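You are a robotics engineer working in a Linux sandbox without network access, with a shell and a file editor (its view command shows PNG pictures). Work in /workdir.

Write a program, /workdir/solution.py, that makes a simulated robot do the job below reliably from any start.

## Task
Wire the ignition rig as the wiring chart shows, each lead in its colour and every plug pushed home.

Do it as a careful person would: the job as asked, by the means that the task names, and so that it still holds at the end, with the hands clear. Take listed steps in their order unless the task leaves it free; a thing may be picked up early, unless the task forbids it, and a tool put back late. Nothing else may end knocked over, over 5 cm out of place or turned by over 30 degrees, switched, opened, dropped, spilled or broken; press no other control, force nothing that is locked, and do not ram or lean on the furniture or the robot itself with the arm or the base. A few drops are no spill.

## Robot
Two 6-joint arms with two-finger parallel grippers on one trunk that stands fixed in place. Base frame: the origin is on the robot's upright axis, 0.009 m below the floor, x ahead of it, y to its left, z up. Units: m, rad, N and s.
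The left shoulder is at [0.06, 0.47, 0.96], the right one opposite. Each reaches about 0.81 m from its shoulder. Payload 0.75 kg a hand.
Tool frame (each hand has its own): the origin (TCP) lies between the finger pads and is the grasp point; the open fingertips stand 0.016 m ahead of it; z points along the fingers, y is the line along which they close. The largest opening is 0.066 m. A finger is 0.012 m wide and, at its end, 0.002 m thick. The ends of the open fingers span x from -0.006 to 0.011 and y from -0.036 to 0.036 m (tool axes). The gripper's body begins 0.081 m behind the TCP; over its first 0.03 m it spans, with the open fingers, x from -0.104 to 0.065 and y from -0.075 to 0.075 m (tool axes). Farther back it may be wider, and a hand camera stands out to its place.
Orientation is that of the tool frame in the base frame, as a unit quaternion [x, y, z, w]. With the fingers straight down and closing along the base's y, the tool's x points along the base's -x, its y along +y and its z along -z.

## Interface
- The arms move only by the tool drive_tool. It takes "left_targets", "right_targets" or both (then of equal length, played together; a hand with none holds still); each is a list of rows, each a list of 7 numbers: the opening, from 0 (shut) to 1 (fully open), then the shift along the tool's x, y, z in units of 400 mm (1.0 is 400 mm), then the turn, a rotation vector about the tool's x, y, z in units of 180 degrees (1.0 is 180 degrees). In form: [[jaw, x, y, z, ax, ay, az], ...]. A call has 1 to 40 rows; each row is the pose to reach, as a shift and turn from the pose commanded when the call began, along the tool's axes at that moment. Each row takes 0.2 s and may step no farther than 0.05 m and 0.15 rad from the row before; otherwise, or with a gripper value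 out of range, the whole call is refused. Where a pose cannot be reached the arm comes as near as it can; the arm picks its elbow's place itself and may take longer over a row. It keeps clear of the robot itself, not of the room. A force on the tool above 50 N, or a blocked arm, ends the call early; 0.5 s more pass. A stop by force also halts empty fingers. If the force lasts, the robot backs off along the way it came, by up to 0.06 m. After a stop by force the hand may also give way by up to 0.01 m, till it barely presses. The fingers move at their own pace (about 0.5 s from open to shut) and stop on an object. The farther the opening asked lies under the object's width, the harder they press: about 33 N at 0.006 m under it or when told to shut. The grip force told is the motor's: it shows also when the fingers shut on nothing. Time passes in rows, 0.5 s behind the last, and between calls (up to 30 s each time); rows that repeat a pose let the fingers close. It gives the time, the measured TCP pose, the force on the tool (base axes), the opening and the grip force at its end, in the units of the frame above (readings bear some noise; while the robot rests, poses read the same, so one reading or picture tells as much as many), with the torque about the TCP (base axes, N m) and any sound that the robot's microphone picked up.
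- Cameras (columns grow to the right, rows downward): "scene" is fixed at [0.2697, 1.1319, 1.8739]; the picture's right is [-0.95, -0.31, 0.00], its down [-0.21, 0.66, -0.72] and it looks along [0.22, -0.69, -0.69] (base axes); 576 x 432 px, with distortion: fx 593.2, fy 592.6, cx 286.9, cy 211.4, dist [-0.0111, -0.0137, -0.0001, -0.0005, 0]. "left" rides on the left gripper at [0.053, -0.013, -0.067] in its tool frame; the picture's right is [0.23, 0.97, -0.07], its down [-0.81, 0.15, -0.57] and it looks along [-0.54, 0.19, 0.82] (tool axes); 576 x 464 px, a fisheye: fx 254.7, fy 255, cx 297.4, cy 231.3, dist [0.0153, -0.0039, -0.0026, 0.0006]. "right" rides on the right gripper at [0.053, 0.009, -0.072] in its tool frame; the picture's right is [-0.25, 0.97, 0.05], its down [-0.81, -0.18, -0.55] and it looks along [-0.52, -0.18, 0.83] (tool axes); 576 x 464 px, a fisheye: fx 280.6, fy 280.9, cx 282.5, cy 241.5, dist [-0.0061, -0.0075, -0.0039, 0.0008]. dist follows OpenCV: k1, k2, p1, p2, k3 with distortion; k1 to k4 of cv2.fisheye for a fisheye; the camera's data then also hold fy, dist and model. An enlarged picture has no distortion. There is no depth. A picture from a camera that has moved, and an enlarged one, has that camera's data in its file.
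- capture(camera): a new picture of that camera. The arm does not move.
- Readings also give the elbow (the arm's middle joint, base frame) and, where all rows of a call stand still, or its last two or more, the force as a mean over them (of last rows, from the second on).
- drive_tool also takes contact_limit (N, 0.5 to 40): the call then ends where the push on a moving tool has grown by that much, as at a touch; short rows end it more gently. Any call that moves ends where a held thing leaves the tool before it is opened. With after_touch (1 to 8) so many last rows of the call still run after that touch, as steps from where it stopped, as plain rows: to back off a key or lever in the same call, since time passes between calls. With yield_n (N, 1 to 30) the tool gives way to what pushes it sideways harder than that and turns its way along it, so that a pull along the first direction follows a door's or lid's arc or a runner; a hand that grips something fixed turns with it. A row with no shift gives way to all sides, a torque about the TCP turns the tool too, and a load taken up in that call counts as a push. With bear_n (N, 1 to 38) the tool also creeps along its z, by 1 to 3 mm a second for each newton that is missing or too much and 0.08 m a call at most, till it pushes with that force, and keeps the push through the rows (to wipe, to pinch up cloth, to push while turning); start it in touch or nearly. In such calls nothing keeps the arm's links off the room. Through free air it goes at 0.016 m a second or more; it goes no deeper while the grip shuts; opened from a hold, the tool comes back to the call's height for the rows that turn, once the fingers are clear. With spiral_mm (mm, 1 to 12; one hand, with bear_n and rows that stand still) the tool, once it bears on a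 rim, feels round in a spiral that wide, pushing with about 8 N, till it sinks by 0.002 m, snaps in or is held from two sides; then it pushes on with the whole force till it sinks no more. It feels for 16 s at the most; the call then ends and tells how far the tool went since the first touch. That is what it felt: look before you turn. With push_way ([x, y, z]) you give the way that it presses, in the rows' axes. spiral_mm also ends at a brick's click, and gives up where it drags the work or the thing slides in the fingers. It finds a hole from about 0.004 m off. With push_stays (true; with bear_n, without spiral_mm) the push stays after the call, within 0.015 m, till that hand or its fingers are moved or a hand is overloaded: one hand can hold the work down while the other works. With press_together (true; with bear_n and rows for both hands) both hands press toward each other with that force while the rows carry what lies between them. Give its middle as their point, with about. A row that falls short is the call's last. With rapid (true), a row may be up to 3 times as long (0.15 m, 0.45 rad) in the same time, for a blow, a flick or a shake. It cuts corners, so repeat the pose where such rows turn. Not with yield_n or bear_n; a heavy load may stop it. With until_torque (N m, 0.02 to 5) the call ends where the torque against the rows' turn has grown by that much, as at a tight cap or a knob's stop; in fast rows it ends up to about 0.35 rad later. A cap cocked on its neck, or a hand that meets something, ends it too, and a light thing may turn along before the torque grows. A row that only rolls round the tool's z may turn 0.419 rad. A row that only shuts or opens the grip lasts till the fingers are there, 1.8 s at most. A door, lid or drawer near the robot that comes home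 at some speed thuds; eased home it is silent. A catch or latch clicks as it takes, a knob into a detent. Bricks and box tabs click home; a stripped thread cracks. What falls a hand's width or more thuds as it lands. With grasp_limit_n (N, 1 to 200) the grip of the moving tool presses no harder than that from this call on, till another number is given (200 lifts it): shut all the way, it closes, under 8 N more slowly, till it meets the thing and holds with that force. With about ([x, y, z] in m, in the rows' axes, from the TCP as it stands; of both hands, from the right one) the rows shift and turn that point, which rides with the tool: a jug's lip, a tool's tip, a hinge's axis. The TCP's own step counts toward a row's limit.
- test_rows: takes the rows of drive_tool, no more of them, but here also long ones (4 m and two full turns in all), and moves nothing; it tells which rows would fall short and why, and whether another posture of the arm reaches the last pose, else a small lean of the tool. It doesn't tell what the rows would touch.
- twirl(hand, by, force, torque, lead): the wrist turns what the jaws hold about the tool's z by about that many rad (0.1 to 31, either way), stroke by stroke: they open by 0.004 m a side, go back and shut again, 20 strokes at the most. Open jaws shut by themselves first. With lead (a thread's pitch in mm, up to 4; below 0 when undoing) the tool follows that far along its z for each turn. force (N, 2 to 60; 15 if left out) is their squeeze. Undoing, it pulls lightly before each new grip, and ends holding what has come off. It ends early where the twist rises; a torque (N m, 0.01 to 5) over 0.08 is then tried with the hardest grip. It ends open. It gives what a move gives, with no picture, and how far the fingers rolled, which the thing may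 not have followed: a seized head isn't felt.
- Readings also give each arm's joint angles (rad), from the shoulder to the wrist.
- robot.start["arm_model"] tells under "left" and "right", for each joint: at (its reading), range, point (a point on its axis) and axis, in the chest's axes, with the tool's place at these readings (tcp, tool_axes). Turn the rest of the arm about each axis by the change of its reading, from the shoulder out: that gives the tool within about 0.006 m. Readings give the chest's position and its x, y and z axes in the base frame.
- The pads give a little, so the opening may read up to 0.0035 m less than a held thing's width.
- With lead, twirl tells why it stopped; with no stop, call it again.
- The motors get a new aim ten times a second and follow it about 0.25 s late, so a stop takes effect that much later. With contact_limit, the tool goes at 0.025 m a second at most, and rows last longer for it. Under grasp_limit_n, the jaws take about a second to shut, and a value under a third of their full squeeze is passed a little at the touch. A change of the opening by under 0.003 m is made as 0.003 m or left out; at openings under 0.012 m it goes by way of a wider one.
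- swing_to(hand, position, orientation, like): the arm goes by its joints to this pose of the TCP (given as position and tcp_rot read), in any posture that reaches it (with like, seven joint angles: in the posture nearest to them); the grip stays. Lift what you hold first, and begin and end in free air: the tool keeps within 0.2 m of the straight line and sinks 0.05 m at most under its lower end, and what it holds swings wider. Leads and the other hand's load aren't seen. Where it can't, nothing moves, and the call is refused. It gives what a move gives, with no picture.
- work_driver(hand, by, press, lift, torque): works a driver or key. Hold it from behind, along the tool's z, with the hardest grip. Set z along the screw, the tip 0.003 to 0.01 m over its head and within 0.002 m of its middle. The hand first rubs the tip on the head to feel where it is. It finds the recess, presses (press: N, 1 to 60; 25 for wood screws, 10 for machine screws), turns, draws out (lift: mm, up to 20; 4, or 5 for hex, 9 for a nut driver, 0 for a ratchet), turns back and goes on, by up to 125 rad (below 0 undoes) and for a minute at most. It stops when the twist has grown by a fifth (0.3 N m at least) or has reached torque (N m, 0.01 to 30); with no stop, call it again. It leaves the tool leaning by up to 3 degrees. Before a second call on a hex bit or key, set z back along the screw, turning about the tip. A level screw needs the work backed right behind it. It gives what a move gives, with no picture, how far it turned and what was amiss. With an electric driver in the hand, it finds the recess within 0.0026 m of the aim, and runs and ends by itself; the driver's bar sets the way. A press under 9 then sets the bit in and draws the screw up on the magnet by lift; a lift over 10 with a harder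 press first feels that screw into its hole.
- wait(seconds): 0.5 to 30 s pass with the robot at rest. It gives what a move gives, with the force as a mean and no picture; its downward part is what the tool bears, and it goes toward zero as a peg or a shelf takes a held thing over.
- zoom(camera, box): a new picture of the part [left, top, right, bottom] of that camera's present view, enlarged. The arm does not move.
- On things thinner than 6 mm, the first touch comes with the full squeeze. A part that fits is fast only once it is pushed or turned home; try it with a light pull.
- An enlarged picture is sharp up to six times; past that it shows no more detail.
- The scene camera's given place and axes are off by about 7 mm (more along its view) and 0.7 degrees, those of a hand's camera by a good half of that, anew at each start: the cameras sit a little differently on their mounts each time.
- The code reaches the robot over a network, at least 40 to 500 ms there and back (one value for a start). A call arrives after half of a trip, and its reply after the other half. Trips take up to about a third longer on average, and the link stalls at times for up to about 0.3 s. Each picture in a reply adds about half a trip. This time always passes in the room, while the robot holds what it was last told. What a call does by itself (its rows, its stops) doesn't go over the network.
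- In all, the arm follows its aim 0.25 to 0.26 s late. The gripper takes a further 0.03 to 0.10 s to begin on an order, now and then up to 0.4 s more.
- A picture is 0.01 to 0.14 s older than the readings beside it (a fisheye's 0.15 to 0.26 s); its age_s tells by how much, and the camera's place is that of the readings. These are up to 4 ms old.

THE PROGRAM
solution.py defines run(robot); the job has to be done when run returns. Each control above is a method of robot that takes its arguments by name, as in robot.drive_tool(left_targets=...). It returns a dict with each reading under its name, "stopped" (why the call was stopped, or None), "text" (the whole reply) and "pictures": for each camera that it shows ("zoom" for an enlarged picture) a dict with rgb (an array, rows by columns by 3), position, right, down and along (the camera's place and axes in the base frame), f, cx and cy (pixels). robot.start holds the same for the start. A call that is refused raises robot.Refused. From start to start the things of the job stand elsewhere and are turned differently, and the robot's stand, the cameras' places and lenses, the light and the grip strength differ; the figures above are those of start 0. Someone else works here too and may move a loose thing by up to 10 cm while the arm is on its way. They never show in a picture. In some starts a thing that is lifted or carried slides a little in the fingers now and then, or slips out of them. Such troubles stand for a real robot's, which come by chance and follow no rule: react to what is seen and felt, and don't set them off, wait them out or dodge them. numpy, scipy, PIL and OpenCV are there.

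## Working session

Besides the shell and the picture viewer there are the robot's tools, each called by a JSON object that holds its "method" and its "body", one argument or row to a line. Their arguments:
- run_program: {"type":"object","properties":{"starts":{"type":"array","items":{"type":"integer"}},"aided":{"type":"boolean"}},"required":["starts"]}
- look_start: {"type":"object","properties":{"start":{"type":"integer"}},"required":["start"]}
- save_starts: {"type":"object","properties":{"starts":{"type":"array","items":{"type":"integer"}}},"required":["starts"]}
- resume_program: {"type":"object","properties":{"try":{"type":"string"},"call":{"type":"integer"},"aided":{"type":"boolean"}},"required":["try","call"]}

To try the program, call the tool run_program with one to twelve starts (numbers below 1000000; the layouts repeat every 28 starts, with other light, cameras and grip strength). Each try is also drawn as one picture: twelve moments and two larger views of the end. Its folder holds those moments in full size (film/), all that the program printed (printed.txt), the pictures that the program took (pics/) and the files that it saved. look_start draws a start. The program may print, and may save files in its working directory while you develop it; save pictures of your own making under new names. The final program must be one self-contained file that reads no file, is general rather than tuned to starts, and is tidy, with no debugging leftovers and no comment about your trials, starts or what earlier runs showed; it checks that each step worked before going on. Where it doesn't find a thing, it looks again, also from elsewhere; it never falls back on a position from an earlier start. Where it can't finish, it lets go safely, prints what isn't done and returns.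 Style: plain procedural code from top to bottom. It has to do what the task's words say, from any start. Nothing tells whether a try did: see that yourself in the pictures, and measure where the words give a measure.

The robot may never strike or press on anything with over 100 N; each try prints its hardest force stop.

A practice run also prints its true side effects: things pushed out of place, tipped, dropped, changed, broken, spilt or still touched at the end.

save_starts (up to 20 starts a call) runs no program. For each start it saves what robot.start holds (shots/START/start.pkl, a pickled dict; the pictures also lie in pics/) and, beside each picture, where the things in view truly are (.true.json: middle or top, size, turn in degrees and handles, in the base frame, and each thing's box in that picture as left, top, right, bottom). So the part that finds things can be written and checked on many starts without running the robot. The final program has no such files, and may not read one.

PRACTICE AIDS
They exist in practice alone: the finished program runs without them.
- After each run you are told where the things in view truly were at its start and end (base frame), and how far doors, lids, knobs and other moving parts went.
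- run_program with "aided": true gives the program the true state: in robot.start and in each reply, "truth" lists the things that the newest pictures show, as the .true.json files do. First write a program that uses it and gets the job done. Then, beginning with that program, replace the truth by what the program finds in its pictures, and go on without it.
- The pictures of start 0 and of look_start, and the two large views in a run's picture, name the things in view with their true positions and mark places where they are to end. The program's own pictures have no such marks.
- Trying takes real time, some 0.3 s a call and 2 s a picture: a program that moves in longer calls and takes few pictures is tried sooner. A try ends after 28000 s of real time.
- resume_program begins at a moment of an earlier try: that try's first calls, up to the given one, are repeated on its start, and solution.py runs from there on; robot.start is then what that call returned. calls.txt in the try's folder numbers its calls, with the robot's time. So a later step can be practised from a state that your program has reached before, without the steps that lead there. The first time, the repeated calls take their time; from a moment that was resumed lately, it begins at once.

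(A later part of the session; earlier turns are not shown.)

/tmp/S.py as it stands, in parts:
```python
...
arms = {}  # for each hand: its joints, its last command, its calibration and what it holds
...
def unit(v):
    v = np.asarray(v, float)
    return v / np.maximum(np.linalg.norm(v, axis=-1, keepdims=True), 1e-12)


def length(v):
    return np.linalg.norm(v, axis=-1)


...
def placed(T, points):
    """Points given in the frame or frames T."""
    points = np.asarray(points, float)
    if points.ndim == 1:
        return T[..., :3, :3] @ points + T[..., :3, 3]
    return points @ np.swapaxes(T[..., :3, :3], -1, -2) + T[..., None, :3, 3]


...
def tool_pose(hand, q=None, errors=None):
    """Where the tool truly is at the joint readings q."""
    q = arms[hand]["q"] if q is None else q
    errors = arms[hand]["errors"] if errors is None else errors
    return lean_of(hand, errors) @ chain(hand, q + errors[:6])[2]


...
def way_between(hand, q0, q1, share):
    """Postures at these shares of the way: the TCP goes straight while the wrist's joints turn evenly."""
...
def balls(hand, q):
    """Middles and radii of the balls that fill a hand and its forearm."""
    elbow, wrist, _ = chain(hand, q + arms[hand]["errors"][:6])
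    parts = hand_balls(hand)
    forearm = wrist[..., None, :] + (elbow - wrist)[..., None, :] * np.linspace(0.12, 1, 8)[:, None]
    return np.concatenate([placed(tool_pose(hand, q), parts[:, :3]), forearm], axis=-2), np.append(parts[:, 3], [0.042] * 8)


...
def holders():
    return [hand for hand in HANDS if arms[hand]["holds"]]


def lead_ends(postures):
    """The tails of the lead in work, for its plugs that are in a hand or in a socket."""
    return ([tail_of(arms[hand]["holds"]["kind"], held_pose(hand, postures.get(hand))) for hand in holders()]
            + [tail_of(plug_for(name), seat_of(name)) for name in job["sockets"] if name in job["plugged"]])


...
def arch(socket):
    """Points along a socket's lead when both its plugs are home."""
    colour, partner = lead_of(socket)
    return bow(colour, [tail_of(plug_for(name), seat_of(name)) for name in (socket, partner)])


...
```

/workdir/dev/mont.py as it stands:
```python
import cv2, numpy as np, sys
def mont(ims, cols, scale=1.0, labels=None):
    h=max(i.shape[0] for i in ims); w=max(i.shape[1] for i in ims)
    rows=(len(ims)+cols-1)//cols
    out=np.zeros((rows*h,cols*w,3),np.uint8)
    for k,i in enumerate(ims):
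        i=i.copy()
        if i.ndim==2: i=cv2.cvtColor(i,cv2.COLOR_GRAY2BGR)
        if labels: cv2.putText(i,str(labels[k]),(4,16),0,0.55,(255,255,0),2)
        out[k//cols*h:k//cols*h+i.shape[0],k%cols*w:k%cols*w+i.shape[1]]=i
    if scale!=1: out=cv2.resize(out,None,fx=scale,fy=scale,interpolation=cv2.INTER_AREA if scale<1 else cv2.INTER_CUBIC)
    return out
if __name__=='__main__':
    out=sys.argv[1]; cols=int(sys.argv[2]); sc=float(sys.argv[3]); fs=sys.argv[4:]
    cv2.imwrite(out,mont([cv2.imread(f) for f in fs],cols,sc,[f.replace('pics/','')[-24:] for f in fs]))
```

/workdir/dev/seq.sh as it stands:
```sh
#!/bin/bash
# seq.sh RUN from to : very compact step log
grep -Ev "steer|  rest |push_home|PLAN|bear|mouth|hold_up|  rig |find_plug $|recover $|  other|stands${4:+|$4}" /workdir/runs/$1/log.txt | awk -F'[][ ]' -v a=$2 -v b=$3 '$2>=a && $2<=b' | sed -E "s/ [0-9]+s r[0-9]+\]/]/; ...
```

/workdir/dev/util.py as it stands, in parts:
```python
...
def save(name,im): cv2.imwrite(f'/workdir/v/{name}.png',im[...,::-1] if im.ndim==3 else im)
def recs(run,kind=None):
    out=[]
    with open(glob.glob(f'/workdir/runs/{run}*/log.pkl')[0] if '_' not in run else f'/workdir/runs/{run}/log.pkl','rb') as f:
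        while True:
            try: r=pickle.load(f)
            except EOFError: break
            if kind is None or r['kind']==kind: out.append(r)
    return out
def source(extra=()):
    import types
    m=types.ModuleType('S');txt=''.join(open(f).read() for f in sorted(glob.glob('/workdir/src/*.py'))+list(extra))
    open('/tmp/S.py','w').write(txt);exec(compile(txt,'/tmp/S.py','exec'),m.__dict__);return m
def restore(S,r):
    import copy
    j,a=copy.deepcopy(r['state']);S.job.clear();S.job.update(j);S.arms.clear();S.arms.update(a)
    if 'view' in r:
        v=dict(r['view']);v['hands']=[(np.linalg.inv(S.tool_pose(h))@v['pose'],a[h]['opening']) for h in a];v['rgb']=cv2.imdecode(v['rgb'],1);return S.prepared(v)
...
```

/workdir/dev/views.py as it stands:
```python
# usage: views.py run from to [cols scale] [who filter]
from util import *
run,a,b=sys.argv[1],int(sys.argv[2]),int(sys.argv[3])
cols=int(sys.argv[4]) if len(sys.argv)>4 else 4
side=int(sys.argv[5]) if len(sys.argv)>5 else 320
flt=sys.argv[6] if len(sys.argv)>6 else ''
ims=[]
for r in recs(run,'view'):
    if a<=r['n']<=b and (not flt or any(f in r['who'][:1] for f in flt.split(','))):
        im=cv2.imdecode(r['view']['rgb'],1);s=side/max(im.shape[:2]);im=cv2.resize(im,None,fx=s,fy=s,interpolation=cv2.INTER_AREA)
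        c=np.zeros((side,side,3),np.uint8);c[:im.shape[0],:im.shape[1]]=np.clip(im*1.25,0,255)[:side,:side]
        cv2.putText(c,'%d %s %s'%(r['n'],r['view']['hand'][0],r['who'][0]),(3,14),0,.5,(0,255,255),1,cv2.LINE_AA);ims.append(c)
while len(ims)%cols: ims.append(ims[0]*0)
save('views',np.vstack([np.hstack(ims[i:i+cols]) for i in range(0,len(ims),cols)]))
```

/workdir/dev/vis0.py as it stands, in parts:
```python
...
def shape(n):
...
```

```bash
cd /workdir && grep -n TROUBLE runs/023_start2/log.txt | grep -v "room to look" | cut -c1-110 | head -20; grep -n TROUBLE runs/023_start1/log.txt | grep -v "room to look" | cut -c1-260; grep PLAN runs/023_start2/log.txt runs/023_start1/log.txt
```

```text
183:[392 848s r1024] TROUBLE the right arm fell short ['next_step', 'bring_one', 'travel', 'move']
186:[399 865s r1065] TROUBLE the right arm fell short ['next_step', 'bring_one', 'travel', 'move']
189:[406 876s r1091] TROUBLE the right arm fell short ['next_step', 'bring_one', 'travel', 'move']
301:[531 1059s r1483] TROUBLE the hole of the cylinder 4 was not found ['next_step', 'plug_in', 'find_hole']
401:[633 1182s r1757] TROUBLE the hole of the cylinder 4 was not found ['next_step', 'plug_in', 'find_hole']
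499:[732 1298s r2010] TROUBLE the hole of the cylinder 4 was not found ['next_step', 'plug_in', 'find_hole']
506:[742 1320s r2059] TROUBLE the right arm fell short ['lay_down', 'travel_to_best', 'travel', 'move']
508:[744 1323s r2066] TROUBLE the right arm fell short ['lay_down', 'travel_to_best', 'travel', 'move']
510:[746 1326s r2073] TROUBLE the right arm fell short ['lay_down', 'travel_to_best', 'travel', 'move']
657:[1073 1909s r2617] TROUBLE a plug is not seen at rest ['next_step', 'take_seated', 'take', 'at_rest']
675:[1117 2007s r2756] TROUBLE the hanging plug is not seen ['next_step', 'take_hanging', 'see_hanging']
687:[1148 2123s r2913] TROUBLE the plug in the left hand is not seen ['next_step', 'hand_over', 'take', 'in_ot
692:[1161 2170s r2973] TROUBLE the plug in the left hand is not seen ['next_step', 'hand_over', 'take', 'in_ot
697:[1170 2196s r3007] TROUBLE the plug in the left hand is not seen ['next_step', 'hand_over', 'take', 'in_ot
702:[1179 2223s r3039] TROUBLE the plug in the left hand is not seen ['next_step', 'hand_over', 'take', 'in_ot
706:[1187 2250s r3087] TROUBLE the left arm fell short ['lay_down', 'travel_to_best', 'travel', 'move']
708:[1189 2256s r3105] TROUBLE the left arm fell short ['lay_down', 'travel_to_best', 'travel', 'move']
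140:[312 685s r869] TROUBLE a plug is not seen at rest ['next_step', 'take_hanging', 'see_hanging', 'at_rest']
158:[370 798s r1028] TROUBLE a plug is not seen at rest ['next_step', 'take_hanging', 'see_hanging', 'at_rest']
227:[470 997s r1403] TROUBLE the left arm fell short ['next_step', 'plug_in', 'seat', 'let_go', 'draw_back', 'move']
288:[595 1259s r1705] TROUBLE the arm was stopped: stopped in row 5 (right hand): the held thing left the tool; the commanded pose is now the measured one ['next_step', 'hand_over', 'travel', 'move', 'send', 'send']
runs/023_start2/log.txt:[39 98s r87] PLAN red l:near left tower 65, r:cylinder 2 48 | red r:far left tower 65, l:cylinder 1 48 | blue r:centre tower 65, l:coil tower 65 | red r:far right tower 65, r:cylinder 3 48 | red r:near right tower 65, r:cylinder 4 48 | yellow r:coil plus 65, l:feed 65 | green l:coil minus 65, r:points 65
runs/023_start1/log.txt:[40 102s r94] PLAN red r:far right tower 65, l:cylinder 3 48 | red l:far left tower 65, l:cylinder 1 48 | blue r:centre tower 72, l:coil tower 65 | red l:near left tower 65, l:cylinder 2 43 | red r:near right tower 72, r:cylinder 4 48 | yellow l:coil plus 65, l:feed 65 | green l:coil minus 65, r:points 65
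```

```bash
cd /workdir && dev/seq.sh 023_start2 300 420 | head -50; cd dev && python3 views.py 023_start2 345 412 5 300
```

```text
[302] hold R 0.72 phi 65.4 short open 14.4 bite 3.5 ps 17.0 11.0
[302] hand_over L
[306] hold R 0.68 phi 65.4 short open 14.3 bite 2.8 ps 17.0 11.7
[313] hold L phi 103.1 short open 5.4 bite 9.4 ps -15.1 4.2
[315] hand_over R
[317] hold L phi 103.1 short open 5.4 bite 9.4 ps -15.1 4.2
[325] hold R 0.65 phi 65.4 short open 14.1 bite 14.8 ps 17.4 -0.4
[328] hold R 0.78 phi 66.1 short open 14.3 bite 15.0 ps 17.5 -0.6
[328] take_hanging L
[336] hold R 0.73 phi 66.1 short open 14.3 bite 10.2 ps 17.4 4.2
[340] hold R 0.70 phi 66.1 short open 14.3 bite 10.3 ps 17.4 4.1
[344] hangs off red 50.6 28.0 -51.9
[357] hold L phi 103.2 long open 9.5 bite 11.0 ps -22.1 2.7
[357] bring_both R near R tower
[359] plug_in R near R tower
[361] hold R 0.65 phi 66.9 short open 15.1 bite 14.9 ps 17.4 -0.5
[368] hold R 0.63 phi 67.0 short open 15.4 bite 15.1 ps 17.4 -0.7
[370] hold R 0.59 phi 67.0 short open 15.4 bite 15.0 ps 17.4 -0.6
[371] TEXT [heard: snap]
[375] hand_over R
[377] hold L phi 103.2 long open 9.5 bite 11.0 ps -22.1 2.7
[385] hold R 0.65 phi 48.5 long open 19.6 bite 9.4 ps 18.6 5.2
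[388] hold R 0.74 phi 49.1 long open 19.1 bite 13.8 ps 17.3 0.8
[392] TROUBLE the R arm fell short [bring_one, travel, move]
[397] hold R 0.57 phi 49.1 long open 19.1 bite 13.8 ps 17.3 0.8
[399] TROUBLE the R arm fell short [bring_one, travel, move]
[404] hold R 0.58 phi 57.4 long open 19.1 bite 9.4 ps 19.5 5.3
[406] TROUBLE the R arm fell short [bring_one, travel, move]
[411] hold R 0.60 phi 64.1 long open 19.1 bite 0.2 ps 20.0 14.3
[411] hand_over L
[414] hold R 0.84 phi 51.3 long open 19.1 bite 10.5 ps 18.4 4.2
```

View /workdir/v/views.png

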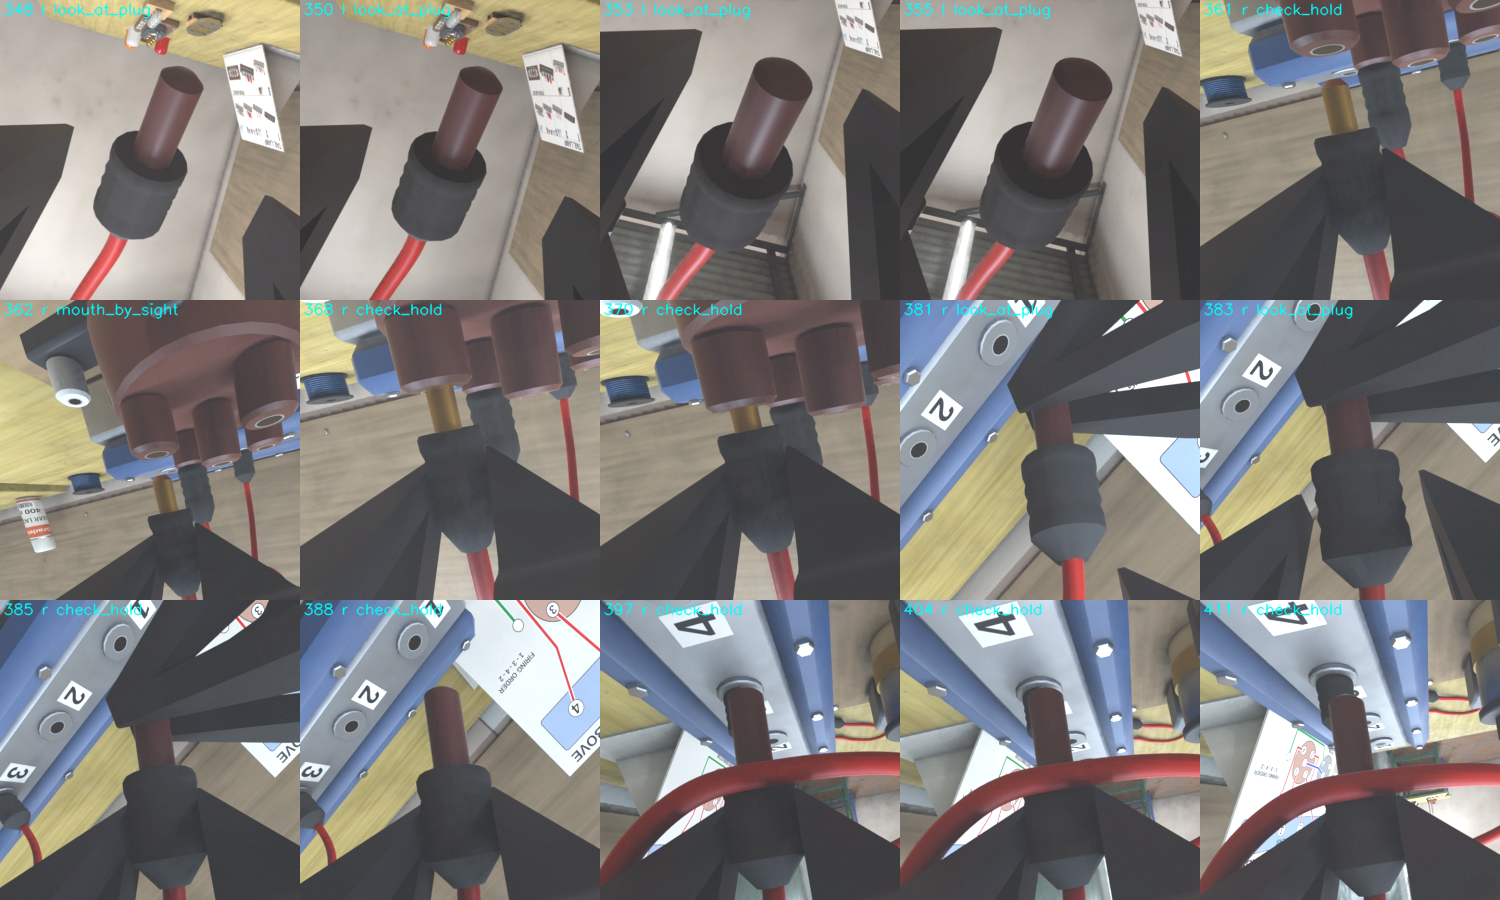

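```bash
cd /workdir/dev && cat > t16.py <<'E'
from util import *
S=source()
run,a,b,h=sys.argv[1],int(sys.argv[2]),int(sys.argv[3]),sys.argv[4]
R=recs(run)
r=[x for x in R if x['kind']=='view' and x['n']<=a][-1];restore(S,r)
q0=S.arms[h]['q']
for x in R:
    if x['kind']=='send' and a<x['n']<=b and h in x['arms']:
        q1=x['arms'][h]['q'];way=S.way_between(h,q0,q1,np.linspace(0,1,7));q0=q1
        ends=S.lead_ends({h:way});k=S.holders().index(h)
        on=S.unit(ends[1-k][0]-ends[k][0]) if len(ends)==2 else -S.UP
        T=S.tool_pose(h,way);loc=np.einsum('nij,ni->nj',T[:,:3,:3],on*np.ones((7,1)))
        print(x['n'],'F',x['arms'][h]['force'].round(1))
        for l,t,w in zip(loc,T,way): print('   ',l.round(2),'az %.0f'%np.degrees(np.arctan2(l[1],-l[0])),t[:3,3].round(3),w.round(1))
E
python3 t16.py 023_start2 388 392 right
```

```text
389 F [ 4.4 11.9 -0.9]
    [ 0.05 -1.   -0.02] az -93 [0.483 0.034 1.023] [ 1.1  0.8  0.8 -0.9  1.1  2. ]
    [ 0.12 -0.99  0.11] az -97 [0.463 0.019 1.024] [ 1.1  0.7  0.9 -0.9  1.1  2. ]
    [ 0.17 -0.95  0.24] az -100 [0.444 0.005 1.025] [ 1.1  0.6  1.1 -0.9  1.1  2. ]
    [ 0.21 -0.9   0.38] az -103 [ 0.425 -0.01   1.026] [ 1.2  0.5  1.2 -0.9  1.   1.9]
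    [ 0.23 -0.82  0.52] az -106 [ 0.405 -0.025  1.027] [ 1.2  0.4  1.3 -0.9  1.   1.9]
    [ 0.22 -0.72  0.66] az -107 [ 0.386 -0.04   1.028] [ 1.2  0.4  1.4 -0.9  1.   1.9]
    [ 0.19 -0.6   0.78] az -108 [ 0.367 -0.055  1.029] [ 1.2  0.3  1.5 -0.8  1.   1.8]
390 F [1.1 2.9 3. ]
    [ 0.19 -0.6   0.78] az -108 [ 0.367 -0.055  1.029] [ 1.2  0.3  1.5 -0.8  1.   1.8]
    [ 0.36 -0.38  0.85] az -133 [ 0.385 -0.085  1.027] [ 1.1  0.2  1.5 -0.6  1.   1.4]
    [ 0.44 -0.11  0.89] az -166 [ 0.404 -0.116  1.024] [ 0.9  0.2  1.5 -0.4  1.   0.9]
    [0.41 0.17 0.9 ] az 158 [ 0.422 -0.147  1.021] [ 0.8  0.2  1.5 -0.1  1.   0.4]
    [0.31 0.37 0.88] az 130 [ 0.441 -0.178  1.019] [ 0.6  0.2  1.5  0.1  1.  -0. ]
    [0.19 0.49 0.85] az 111 [ 0.46  -0.209  1.016] [ 0.5  0.2  1.6  0.3  1.  -0.5]
    [0.09 0.54 0.83] az 99 [ 0.478 -0.239  1.014] [ 0.3  0.2  1.6  0.6  1.  -1. ]
391 F [-17.2   2.3  -0.8]
    [0.09 0.54 0.83] az 99 [ 0.478 -0.239  1.014] [ 0.3  0.2  1.6  0.6  1.  -1. ]
    [0.1  0.6  0.79] az 99 [ 0.49  -0.237  1.004] [ 0.3  0.2  1.6  0.6  1.  -1.1]
    [0.1  0.66 0.74] az 98 [ 0.502 -0.235  0.995] [ 0.3  0.3  1.6  0.7  1.  -1.2]
    [0.08 0.72 0.69] az 97 [ 0.514 -0.232  0.985] [ 0.3  0.3  1.6  0.7  1.  -1.3]
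    [0.06 0.78 0.63] az 95 [ 0.526 -0.23   0.975] [ 0.3  0.4  1.5  0.8  1.  -1.4]
    [0.03 0.83 0.56] az 92 [ 0.538 -0.227  0.966] [ 0.2  0.4  1.5  0.9  1.  -1.5]
    [-0.01  0.87  0.49] az 89 [ 0.551 -0.225  0.956] [ 0.2  0.5  1.5  0.9  1.  -1.6]
```

```bash
cd /workdir && dev/seq.sh 023_start1 455 475 | head; dev/seq.sh 023_start1 560 610 | head -30; cd dev; python3 t16.py 023_start1 592 595 right | head -30;  python3 views.py 023_start1 570 600 6 250
```

```text
[461] hold L 0.84 phi 41.4 long open 20.4 bite 15.7 ps 18.3 -1.4
[463] hold L 0.82 phi 41.4 long open 20.4 bite 15.7 ps 18.3 -1.4
[465] hold L 0.73 phi 39.7 long open 20.4 bite 15.7 ps 18.3 -1.5
[466] TEXT [heard: snap]
[470] TROUBLE the L arm fell short [plug_in, seat, let_go, draw_back, move]
[563] hangs off yellow -6.8 -8.5 -14.7
[577] hold L 0.96 phi 65.1 bullet open 13.9 bite 14.6 ps 17.0 -0.2
[577] bring_both L coil plus
[578] plug_in L coil plus
[580] hold L 0.97 phi 65.0 bullet open 13.9 bite 14.3 ps 17.0 0.1
[587] hold L 0.96 phi 64.9 bullet open 13.9 bite 14.5 ps 16.9 -0.1
[588] TEXT [heard: snap]
[592] hand_over L
[594] TEXT [heard: thud, stopped in row 5 (R hand): the held thing L the tool; the commanded pose is now the measured on
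[595] TROUBLE the arm was stopped: stopped in row 5 (R hand): the held thing L the tool; the commanded pose is now the m
[602] take_seated L coil plus
```

View /workdir/v/views.png

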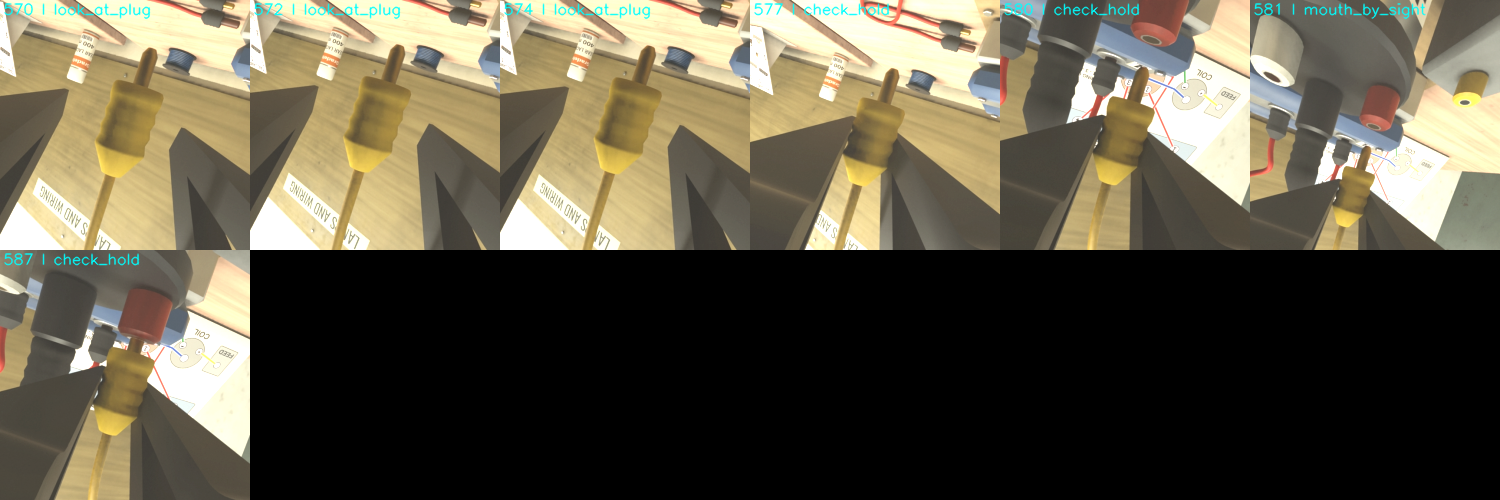

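```bash
cd /workdir && for d in runs/022_start* runs/023_start*; do echo "$d $(grep END $d/log.txt) first: $(stat -c %w $d/log.pkl | cut -c12-19) last: $(stat -c %y $d/log.txt | cut -c12-19) views $(grep -c zoom $d/calls.txt)"; done; nproc; head -c 600 runs/022_start0/calls.txt; ps aux --sort=-%cpu | head -5
```

```text
runs/022_start0 [801 1805s r2904] END real 2904 cpu 156 first: 00:33:07 last: 01:21:30 views 251
runs/022_start18 [849 1825s r3010] END real 3010 cpu 170 first: 00:33:28 last: 01:23:37 views 268
runs/022_start2 [753 1633s r2510] END real 2510 cpu 152 first: 00:33:07 last: 01:14:56 views 222
runs/022_start3 [809 1804s r2448] END real 2448 cpu 111 first: 00:33:04 last: 01:13:51 views 246
runs/022_start7 [714 1865s r2664] END real 2664 cpu 187 first: 00:33:07 last: 01:17:30 views 201
runs/023_start1 [1109 2176s r2471] END real 2471 cpu 150 first: 01:42:53 last: 02:24:03 views 236
runs/023_start13 [930 1624s r1700] END real 1700 cpu 84 first: 01:42:51 last: 02:11:10 views 138
runs/023_start15 [1572 3737s r4165] END real 4165 cpu 408 first: 01:42:31 last: 02:51:55 views 448
runs/023_start2 [1549 2980s r3856] END real 3856 cpu 251 first: 01:43:11 last: 02:47:27 views 267
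runs/023_start26 [869 1567s r1509] END real 1509 cpu 70 first: 01:43:13 last: 02:08:21 views 121
runs/023_start3 [844 1807s r1888] END real 1888 cpu 97 first: 01:42:51 last: 02:14:18 views 156
runs/023_start4 [1072 2370s r2671] END real 2671 cpu 175 first: 01:42:31 last: 02:27:01 views 234
runs/023_start7 [930 1833s r1817] END real 1817 cpu 101 first: 01:42:30 last: 02:12:45 views 138
runs/023_start8 [1532 3305s r4508] END real 4508 cpu 357 first: 01:42:53 last: 02:58:00 views 461
runs/023_start9 [1386 3361s r4327] END real 4327 cpu 349 first: 01:42:31 last: 02:54:37 views 479
2
1 1.6 s swing_to
2 3.6 s swing_to
3 4.5 s drive_tool
4 8.3 s drive_tool
5 8.5 s zoom
6 9.9 s drive_tool
7 13.9 s drive_tool
8 14.1 s zoom
9 20.8 s drive_tool
10 21.1 s zoom
11 26.7 s drive_tool
12 27.0 s zoom
13 32.9 s drive_tool
14 33.1 s zoom
15 36.4 s drive_tool
16 36.6 s zoom
17 39.5 s drive_tool
18 39.7 s zoom
19 45.0 s drive_tool
20 45.2 s zoom
21 52.1 s drive_tool
22 52.4 s zoom
23 57.0 s drive_tool
24 62.6 s drive_tool
25 62.8 s zoom
26 69.4 s drive_tool
27 69.6 s zoom
28 75.5 s drive_tool
29 75.7 s zoom
30 81.7 s drive_tool
31 81.9 s zoom
32 85.2 s drive_tool
33 85.4 s zoom
34 88.3 s USER       PID %CPU %MEM    VSZ   RSS TTY      STAT START   TIME COMMAND
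agent     6347  6.4  0.0   6024  3152 ?        S    03:28   0:00 bash /dev/fd/3
root         1  0.4  0.3  65828 13604 ?        S<Ll Jan04   1:36 /process_api --firecracker-init --addr 0.0.0.0:2024 --max-ws-buffer-size 32768 --block-local-connections --log-vsock-port 5002 --control-vsock-port 5001 --listen-vsock-port 2024 --tcp-readiness-only --auth-required
root      5960  0.1  0.0      0     0 ?        I    03:19   0:00 [kdamond.0]
```

```bash
cd /workdir && dev/seq.sh 023_start1 595 800 | head -40; cd dev; cat > t17.py <<'E'
# where sim time goes
from util import *
import collections
for run in sys.argv[1:]:
    R=recs(run);T=collections.Counter();C=collections.Counter();W=collections.Counter();cur='setup';t=0
    for x in R:
        if x['kind']=='mark': cur=x['name'].split()[0];C[cur]+=1
        if x['kind']=='call':
            T[cur]+=x['t']-t
            if x['name']=='wait': W[cur]+=x['t']-t
            t=x['t']
    print(run,t,[(k,C[k],int(v),int(W[k])) for k,v in T.most_common()])
E
python3 t17.py 022_start0 022_start18 023_start15
```

```text
[595] TROUBLE the arm was stopped: stopped in row 5 (R hand): the held thing L the tool; the commanded pose is now the m
[602] take_seated L coil plus
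[627] hold L 1.00 phi 65.0 bullet open 14.3 bite 14.4 ps 17.0 0.1
[627] draw_out L coil plus
[628] TEXT [heard: pop]
[629] take_hanging R
[635] hold L 0.96 phi 67.0 bullet open 13.9 bite 14.5 ps 17.0 -0.2
[639] hangs off yellow 12.7 21.1 -12.7
[653] hold R phi 103.1 bullet open 3.4 bite 10.8 ps -15.1 2.8
[653] bring_both L coil plus
[655] plug_in L coil plus
[657] hold L 0.98 phi 67.3 bullet open 13.9 bite 14.2 ps 17.0 0.2
[664] TEXT [heard: snap]
[668] hand_over L
[670] hold R phi 103.1 bullet open 3.4 bite 10.8 ps -15.1 2.8
[681] hold L 0.90 phi 65.6 bullet open 14.3 bite 14.3 ps 16.3 0.1
[684] hold L 0.98 phi 65.9 bullet open 14.3 bite 14.3 ps 16.3 0.1
[685] plug_in L feed
[687] hold L 0.98 phi 65.8 bullet open 13.9 bite 14.1 ps 16.3 0.3
[697] hold L 0.98 phi 65.6 bullet open 13.9 bite 14.4 ps 16.3 0.1
[698] TEXT [heard: snap]
[703] wire green
[703] TROUBLE there is no room to look [find_plug, follow_rig, watch, travel_to_best, best_of]
[745] inspect 
[788] INSPECTED 8 {cylinder 1}
[788] wire red
[788] TROUBLE there is no room to look [find_plug, follow_rig, watch, travel_to_best, best_of]
022_start0 1805.1 [('hold_up', 14, 444, 72), ('push_home', 14, 435, 0), ('hand_over', 12, 381, 0), ('plug_in', 14, 118, 0), ('setup', 0, 101, 0), ('pick_up', 7, 91, 0), ('bring_both', 7, 88, 0), ('find_plug', 8, 86, 0), ('take_hanging', 7, 57, 0)]
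022_start18 1824.7 [('push_home', 14, 496, 0), ('hand_over', 12, 424, 0), ('hold_up', 14, 396, 76), ('plug_in', 14, 121, 0), ('setup', 0, 95, 0), ('pick_up', 7, 92, 0), ('bring_both', 7, 81, 0), ('find_plug', 7, 62, 0), ('take_hanging', 7, 53, 0)]
023_start15 3737.1 [('find_plug', 24, 1383, 0), ('hand_over', 13, 452, 0), ('hold_up', 13, 405, 119), ('push_home', 12, 365, 0), ('recover', 19, 355, 41), ('pick_up', 24, 325, 0), ('plug_in', 12, 113, 0), ('setup', 0, 101, 0), ('inspect', 3, 87, 0), ('take_hanging', 7, 74, 0), ('bring_both', 6, 71, 0)]
```

```bash
cd /workdir && dev/seq.sh 023_start1 789 1109 | grep -v "room to look" | head -30; grep -E "stands" runs/023_start1/log.txt | head -22 | cut -c1-90; sed -n '/^\[46[5-9]/p;/^\[47[0-5]/p' runs/023_start1/log.txt | cut -c1-150; ls runs/023_start1 runs/023_start1/film
```

```text
[830] wire red
[830] take_seated L cylinder 1
[853] hold L 0.72 phi 48.0 long open 21.4 bite 14.3 ps 16.4 0.3
[855] hold L 0.76 phi 48.6 long open 21.4 bite 14.3 ps 16.4 0.3
[857] hold L 0.76 phi 49.5 long open 21.4 bite 14.3 ps 16.2 0.4
[859] hold L 0.73 phi 50.4 long open 21.1 bite 14.3 ps 16.0 0.4
[861] hold L 0.52 phi 50.4 long open 21.1 bite 14.3 ps 16.0 0.4
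[867] hold L 0.49 phi 50.4 long open 21.1 bite 14.3 ps 16.0 0.4
[869] hold L 0.50 phi 50.4 long open 21.1 bite 14.3 ps 16.0 0.4
[875] wire red
[917] wire green
[959] inspect 
[971] INSPECTED 8 set()
[971] wire red
[1013] wire red
[1055] wire green
[1097] inspect 
[1109] INSPECTED 8 set()
[1109] END real 2471 cpu 150
[749 1551s r2005]   stands left far left tower home ['0.69']
[750 1551s r2006]   stands left cylinder 1 loose ['0.89']
[751 1551s r2007]   stands left centre tower home ['0.97']
[752 1551s r2008]   stands left coil tower home ['0.58']
[753 1551s r2009]   stands left near left tower home ['0.92']
[754 1551s r2010]   stands left cylinder 2 home ['0.90']
[755 1551s r2011]   stands left coil plus home ['0.96']
[756 1551s r2012]   stands left feed home ['0.86']
[762 1567s r2020]   stands right cylinder 1 None ['0.57']
[767 1580s r2029]   stands left cylinder 1 loose ['0.87']
[773 1595s r2039]   stands right cylinder 1 loose ['0.74']
[779 1608s r2048]   stands left cylinder 1 loose ['0.86']
[786 1625s r2060]   stands right cylinder 1 None ['0.48']
[963 1942s r2313]   stands left far left tower home ['0.69']
[964 1942s r2314]   stands left centre tower home ['0.98']
[965 1942s r2315]   stands left coil tower home ['0.58']
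[966 1942s r2316]   stands left near left tower home ['0.93']
[967 1942s r2317]   stands left cylinder 2 home ['0.90']
[968 1942s r2318]   stands left coil plus home ['0.97']
[969 1942s r2319]   stands left feed home ['0.87']
[970 1942s r2320]   stands left cylinder 1 home ['0.88']
[1101 2168s r2461]   stands left far left tower home ['0.70']
[465 984s r1366]  hold left 0.73 32.7 0.3 38.0 phi 39.7 long open 20.4 bite 15.7 proud/shallow 18.3 -1.5
[466 990s r1384] TEXT ['heard: snap']
[466 990s r1384]   bear 11 -> -0.4 0.8 -27.2 F -4.3 -0.5 13.5 tilt -0.0 0.3
[467 992s r1388]   bear 0 -> -0.1 -0.0 0.0 F 3.9 -2.9 -0.7 tilt -0.0 0.2
[470 997s r1403] TROUBLE the left arm fell short ['next_step', 'plug_in', 'seat', 'let_go', 'draw_back', 'move']
[470 997s r1403] MARK recover 
runs/023_start1:
calls.txt
film
film.png
log.pkl
log.txt
pics
printed.txt
solution.py

runs/023_start1/film:
00_0s.png
01_52s.png
02_124s.png
03_197s.png
04_323s.png
05_505s.png
06_767s.png
07_944s.png
08_1162s.png
09_1435s.png
10_1862s.png
11_2176s.png
```

```bash
cd /workdir/dev && python3 views.py 023_start1 440 470 4 330 && cat > t18.py <<'E'
from util import *
S=source()
R=recs('023_start1')
r=[x for x in R if x['kind']=='view' and x['n']<=465][-1];restore(S,r)
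h='left'
for x in R:
    if x['kind']=='send' and 436<x['n']<=478 and h in x['arms']:
        q=x['arms'][h]['q'];m,rad=S.balls(h,q);L=S.arch('cylinder 1')
        D=S.length(m[:,None]-L)-rad[:,None];k,j=np.unravel_index(D.argmin(),D.shape)
        T=S.tool_pose(h,q)
        print(x['n'],T[:3,3].round(3),'z',T[:3,2].round(2),'F',x['arms'][h]['force'],'lead1 room %.0f'%(D.min()*1e3),k,j,(S.placed(np.linalg.inv(T),L[j])*1e3).round())
E
python3 t18.py | awk 'NR<=6 || NR>=18'
```

```text
437 [0.6   0.151 0.921] z [ 0.31 -0.57 -0.76] F [-7.4  2.7  3.1] lead1 room -4 43 7 [ -1. -19. -76.]
440 [0.601 0.15  0.911] z [ 0.32 -0.58 -0.75] F [-2.  -0.9  4.2] lead1 room -13 43 7 [ -7. -19. -84.]
441 [0.602 0.15  0.909] z [ 0.32 -0.58 -0.75] F [ 0.3 -1.9  3.9] lead1 room -13 43 7 [ -9. -20. -86.]
442 [0.602 0.151 0.908] z [ 0.32 -0.57 -0.75] F [-5.6 -0.9  2.6] lead1 room -12 43 7 [-10. -20. -86.]
443 [0.604 0.152 0.909] z [ 0.33 -0.58 -0.75] F [-12.4   2.2   1. ] lead1 room -11 43 7 [-10. -22. -86.]
444 [0.604 0.152 0.908] z [ 0.33 -0.58 -0.75] F [-0.7 -3.9  4.5] lead1 room -10 43 7 [-10. -22. -86.]
458 [0.606 0.154 0.906] z [ 0.33 -0.57 -0.75] F [-2.  -0.8  1.8] lead1 room -11 53 5 [ 10.   1. -84.]
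459 [0.606 0.154 0.904] z [ 0.33 -0.58 -0.75] F [ 4.  -2.4  7.8] lead1 room -14 53 5 [  8.   2. -86.]
460 [0.606 0.155 0.903] z [ 0.33 -0.57 -0.75] F [-2.1  0.4 11.9] lead1 room -14 53 5 [  7.   1. -86.]
462 [0.606 0.155 0.898] z [ 0.33 -0.57 -0.75] F [-4.4  1.4 11.3] lead1 room -16 53 5 [  4.   1. -89.]
464 [0.606 0.155 0.885] z [ 0.33 -0.56 -0.76] F [ 0.4 -2.6  5.9] lead1 room -12 54 4 [  7.  13. -94.]
466 [0.606 0.155 0.879] z [ 0.32 -0.55 -0.77] F [-4.3 -0.5 13.5] lead1 room -16 66 5 [  -6.    1. -104.]
467 [0.606 0.155 0.879] z [ 0.31 -0.55 -0.77] F [ 3.9 -2.9 -0.7] lead1 room -16 66 5 [  -6.    0. -104.]
468 [0.605 0.154 0.878] z [ 0.31 -0.55 -0.78] F [-1.1 -0.8  0.3] lead1 room -17 66 5 [  -6.    2. -104.]
469 [0.576 0.19  0.911] z [ 0.27 -0.54 -0.8 ] F [ 14.5  -8.8 -11.9] lead1 room -5 16 4 [ -7.  18. -46.]
472 [0.568 0.184 0.91 ] z [ 0.24 -0.54 -0.8 ] F [ 2.2 -1.2  0.3] lead1 room -8 18 5 [-17.  16. -54.]
473 [0.555 0.228 0.967] z [ 0.25 -0.54 -0.8 ] F [11.4 -4.6 -1.6] lead1 room 12 0 4 [-9. 21. 24.]
474 [0.331 0.423 1.1  ] z [ 0.  0. -1.] F [ 6.5 -1.6  2.7] lead1 room 333 40 8 [-217. -256.  115.]
```

View /workdir/v/views.png

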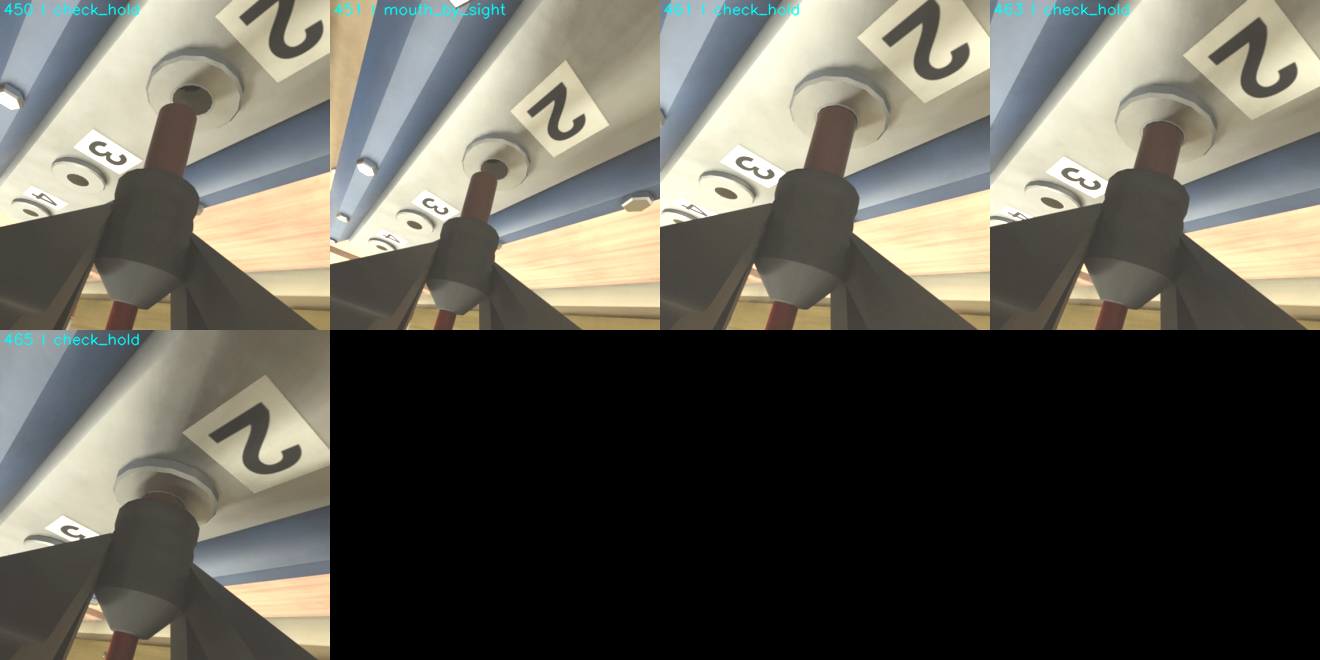

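```bash
cd /workdir && dev/seq.sh 023_start15 36 175 | head -40; cd dev; python3 views.py 023_start15 36 135 6 250 survey,pick_up,check_hold,see_hanging
```

```text
[39] wire red
[45] seen [(red, short, 0.97), (red, short, 0.95), (red, long, 0.91), (yellow, bullet, 0.9)]
[45] pick_up L
[63] hold L 0.85 phi 57.6 long open 19.2 bite 10.0 ps 11.6 4.7
[66] hold L 0.89 phi 57.6 long open 19.2 bite 10.0 ps 11.6 4.7
[66] hand_over R
[70] hold L 0.86 phi 57.9 long open 19.2 bite 10.0 ps 11.6 4.6
[82] hold R phi 103.1 long open 9.5 bite 9.7 ps -19.2 3.9
[84] TEXT [heard: thud]
[84] hold R phi 103.1 long open 9.7 bite 9.7 ps -19.2 3.9
[84] hand_over L
[86] hold R phi 103.1 long open 9.7 bite 9.7 ps -19.2 3.9
[96] hold L 0.55 phi 40.1 long open 20.8 bite 13.5 ps 16.9 0.7
[99] hold L 0.78 phi 39.4 long open 20.5 bite 14.0 ps 16.9 0.2
[99] take_hanging R
[107] hold L 0.80 phi 41.8 long open 20.5 bite 14.3 ps 16.8 0.1
[111] hangs off red 0.4 -55.2 97.1
[123] hold R 0.96 phi 66.0 short open 15.1 bite 12.4 ps 18.4 2.0
[123] bring_both R near L tower
[124] plug_in R near L tower
[126] hold R 0.96 phi 65.3 short open 16.2 bite 14.2 ps 18.2 0.3
[134] hold R 0.88 phi 64.7 short open 16.5 bite 14.4 ps 18.1 0.1
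[136] hold R 0.89 phi 64.4 short open 16.5 bite 14.3 ps 18.1 0.2
[138] hold R 0.85 phi 64.4 short open 16.5 bite 14.5 ps 18.1 0.0
[139] TEXT [heard: snap]
[144] plug_in L cylinder 2
[146] hold L 0.83 phi 44.7 long open 22.4 bite 14.2 ps 16.7 0.3
[154] hold L 0.78 phi 43.6 long open 22.7 bite 14.4 ps 16.7 0.0
[156] hold L 0.75 phi 43.5 long open 22.7 bite 14.4 ps 16.7 0.1
[158] hold L 0.73 phi 43.8 long open 22.4 bite 14.3 ps 16.7 0.1
[159] TEXT [heard: snap]
[163] wire red
[168] seen [(yellow, bullet, 0.88)]
[171] seen []
[174] seen [(blue, short, 0.57)]
```

View /workdir/v/views.png

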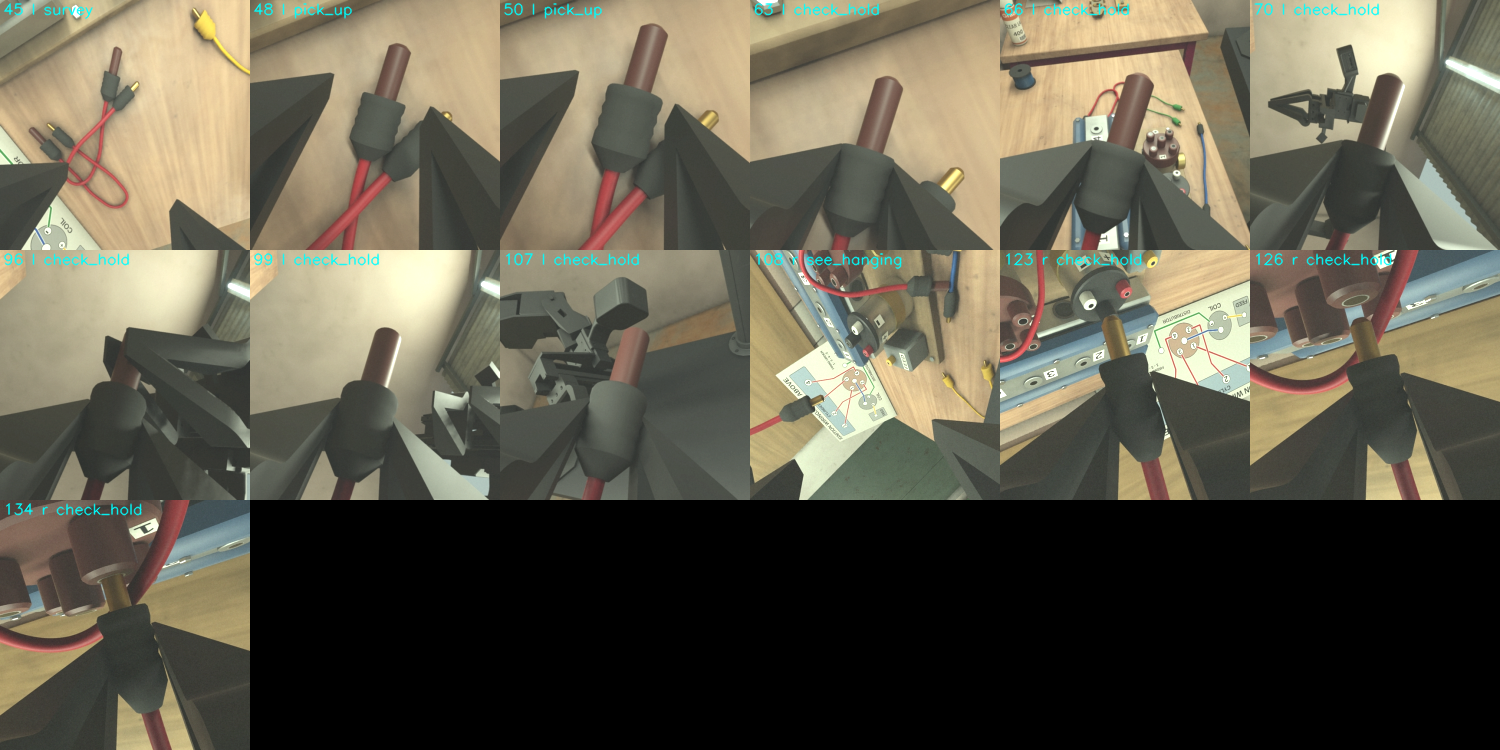

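```bash
cd /workdir/dev && cat > t19.py <<'E'
from util import *
ims=[]
for d in sorted(glob.glob('/workdir/runs/02[23]_start*')):
    run=d.split('/')[-1]
    V=[r for r in recs(run,'view') if r['who'][0] in('survey','find_plug')]
    seen=set()
    for r in V:
        h=r['view']['hand']
        if h in seen or r['state'][0]['colour']!='red': continue
        seen.add(h)
        if run in('023_start2','023_start3','023_start7'): continue
        im=cv2.imdecode(r['view']['rgb'],1);side=400;s=side/max(im.shape[:2]);im=cv2.resize(im,None,fx=s,fy=s,interpolation=cv2.INTER_AREA)
        c=np.zeros((side,side,3),np.uint8);c[:im.shape[0],:im.shape[1]]=im[:side,:side]
        cv2.putText(c,'%s %s'%(run,h),(3,14),0,.5,(0,255,255),1,cv2.LINE_AA);ims.append(c)
print(len(ims))
ims=ims[:20]
while len(ims)%5: ims.append(ims[0]*0)
save('views',np.vstack([np.hstack(ims[i:i+5]) for i in range(0,len(ims),5)]))
E
python3 t19.py
```

```text
20
```

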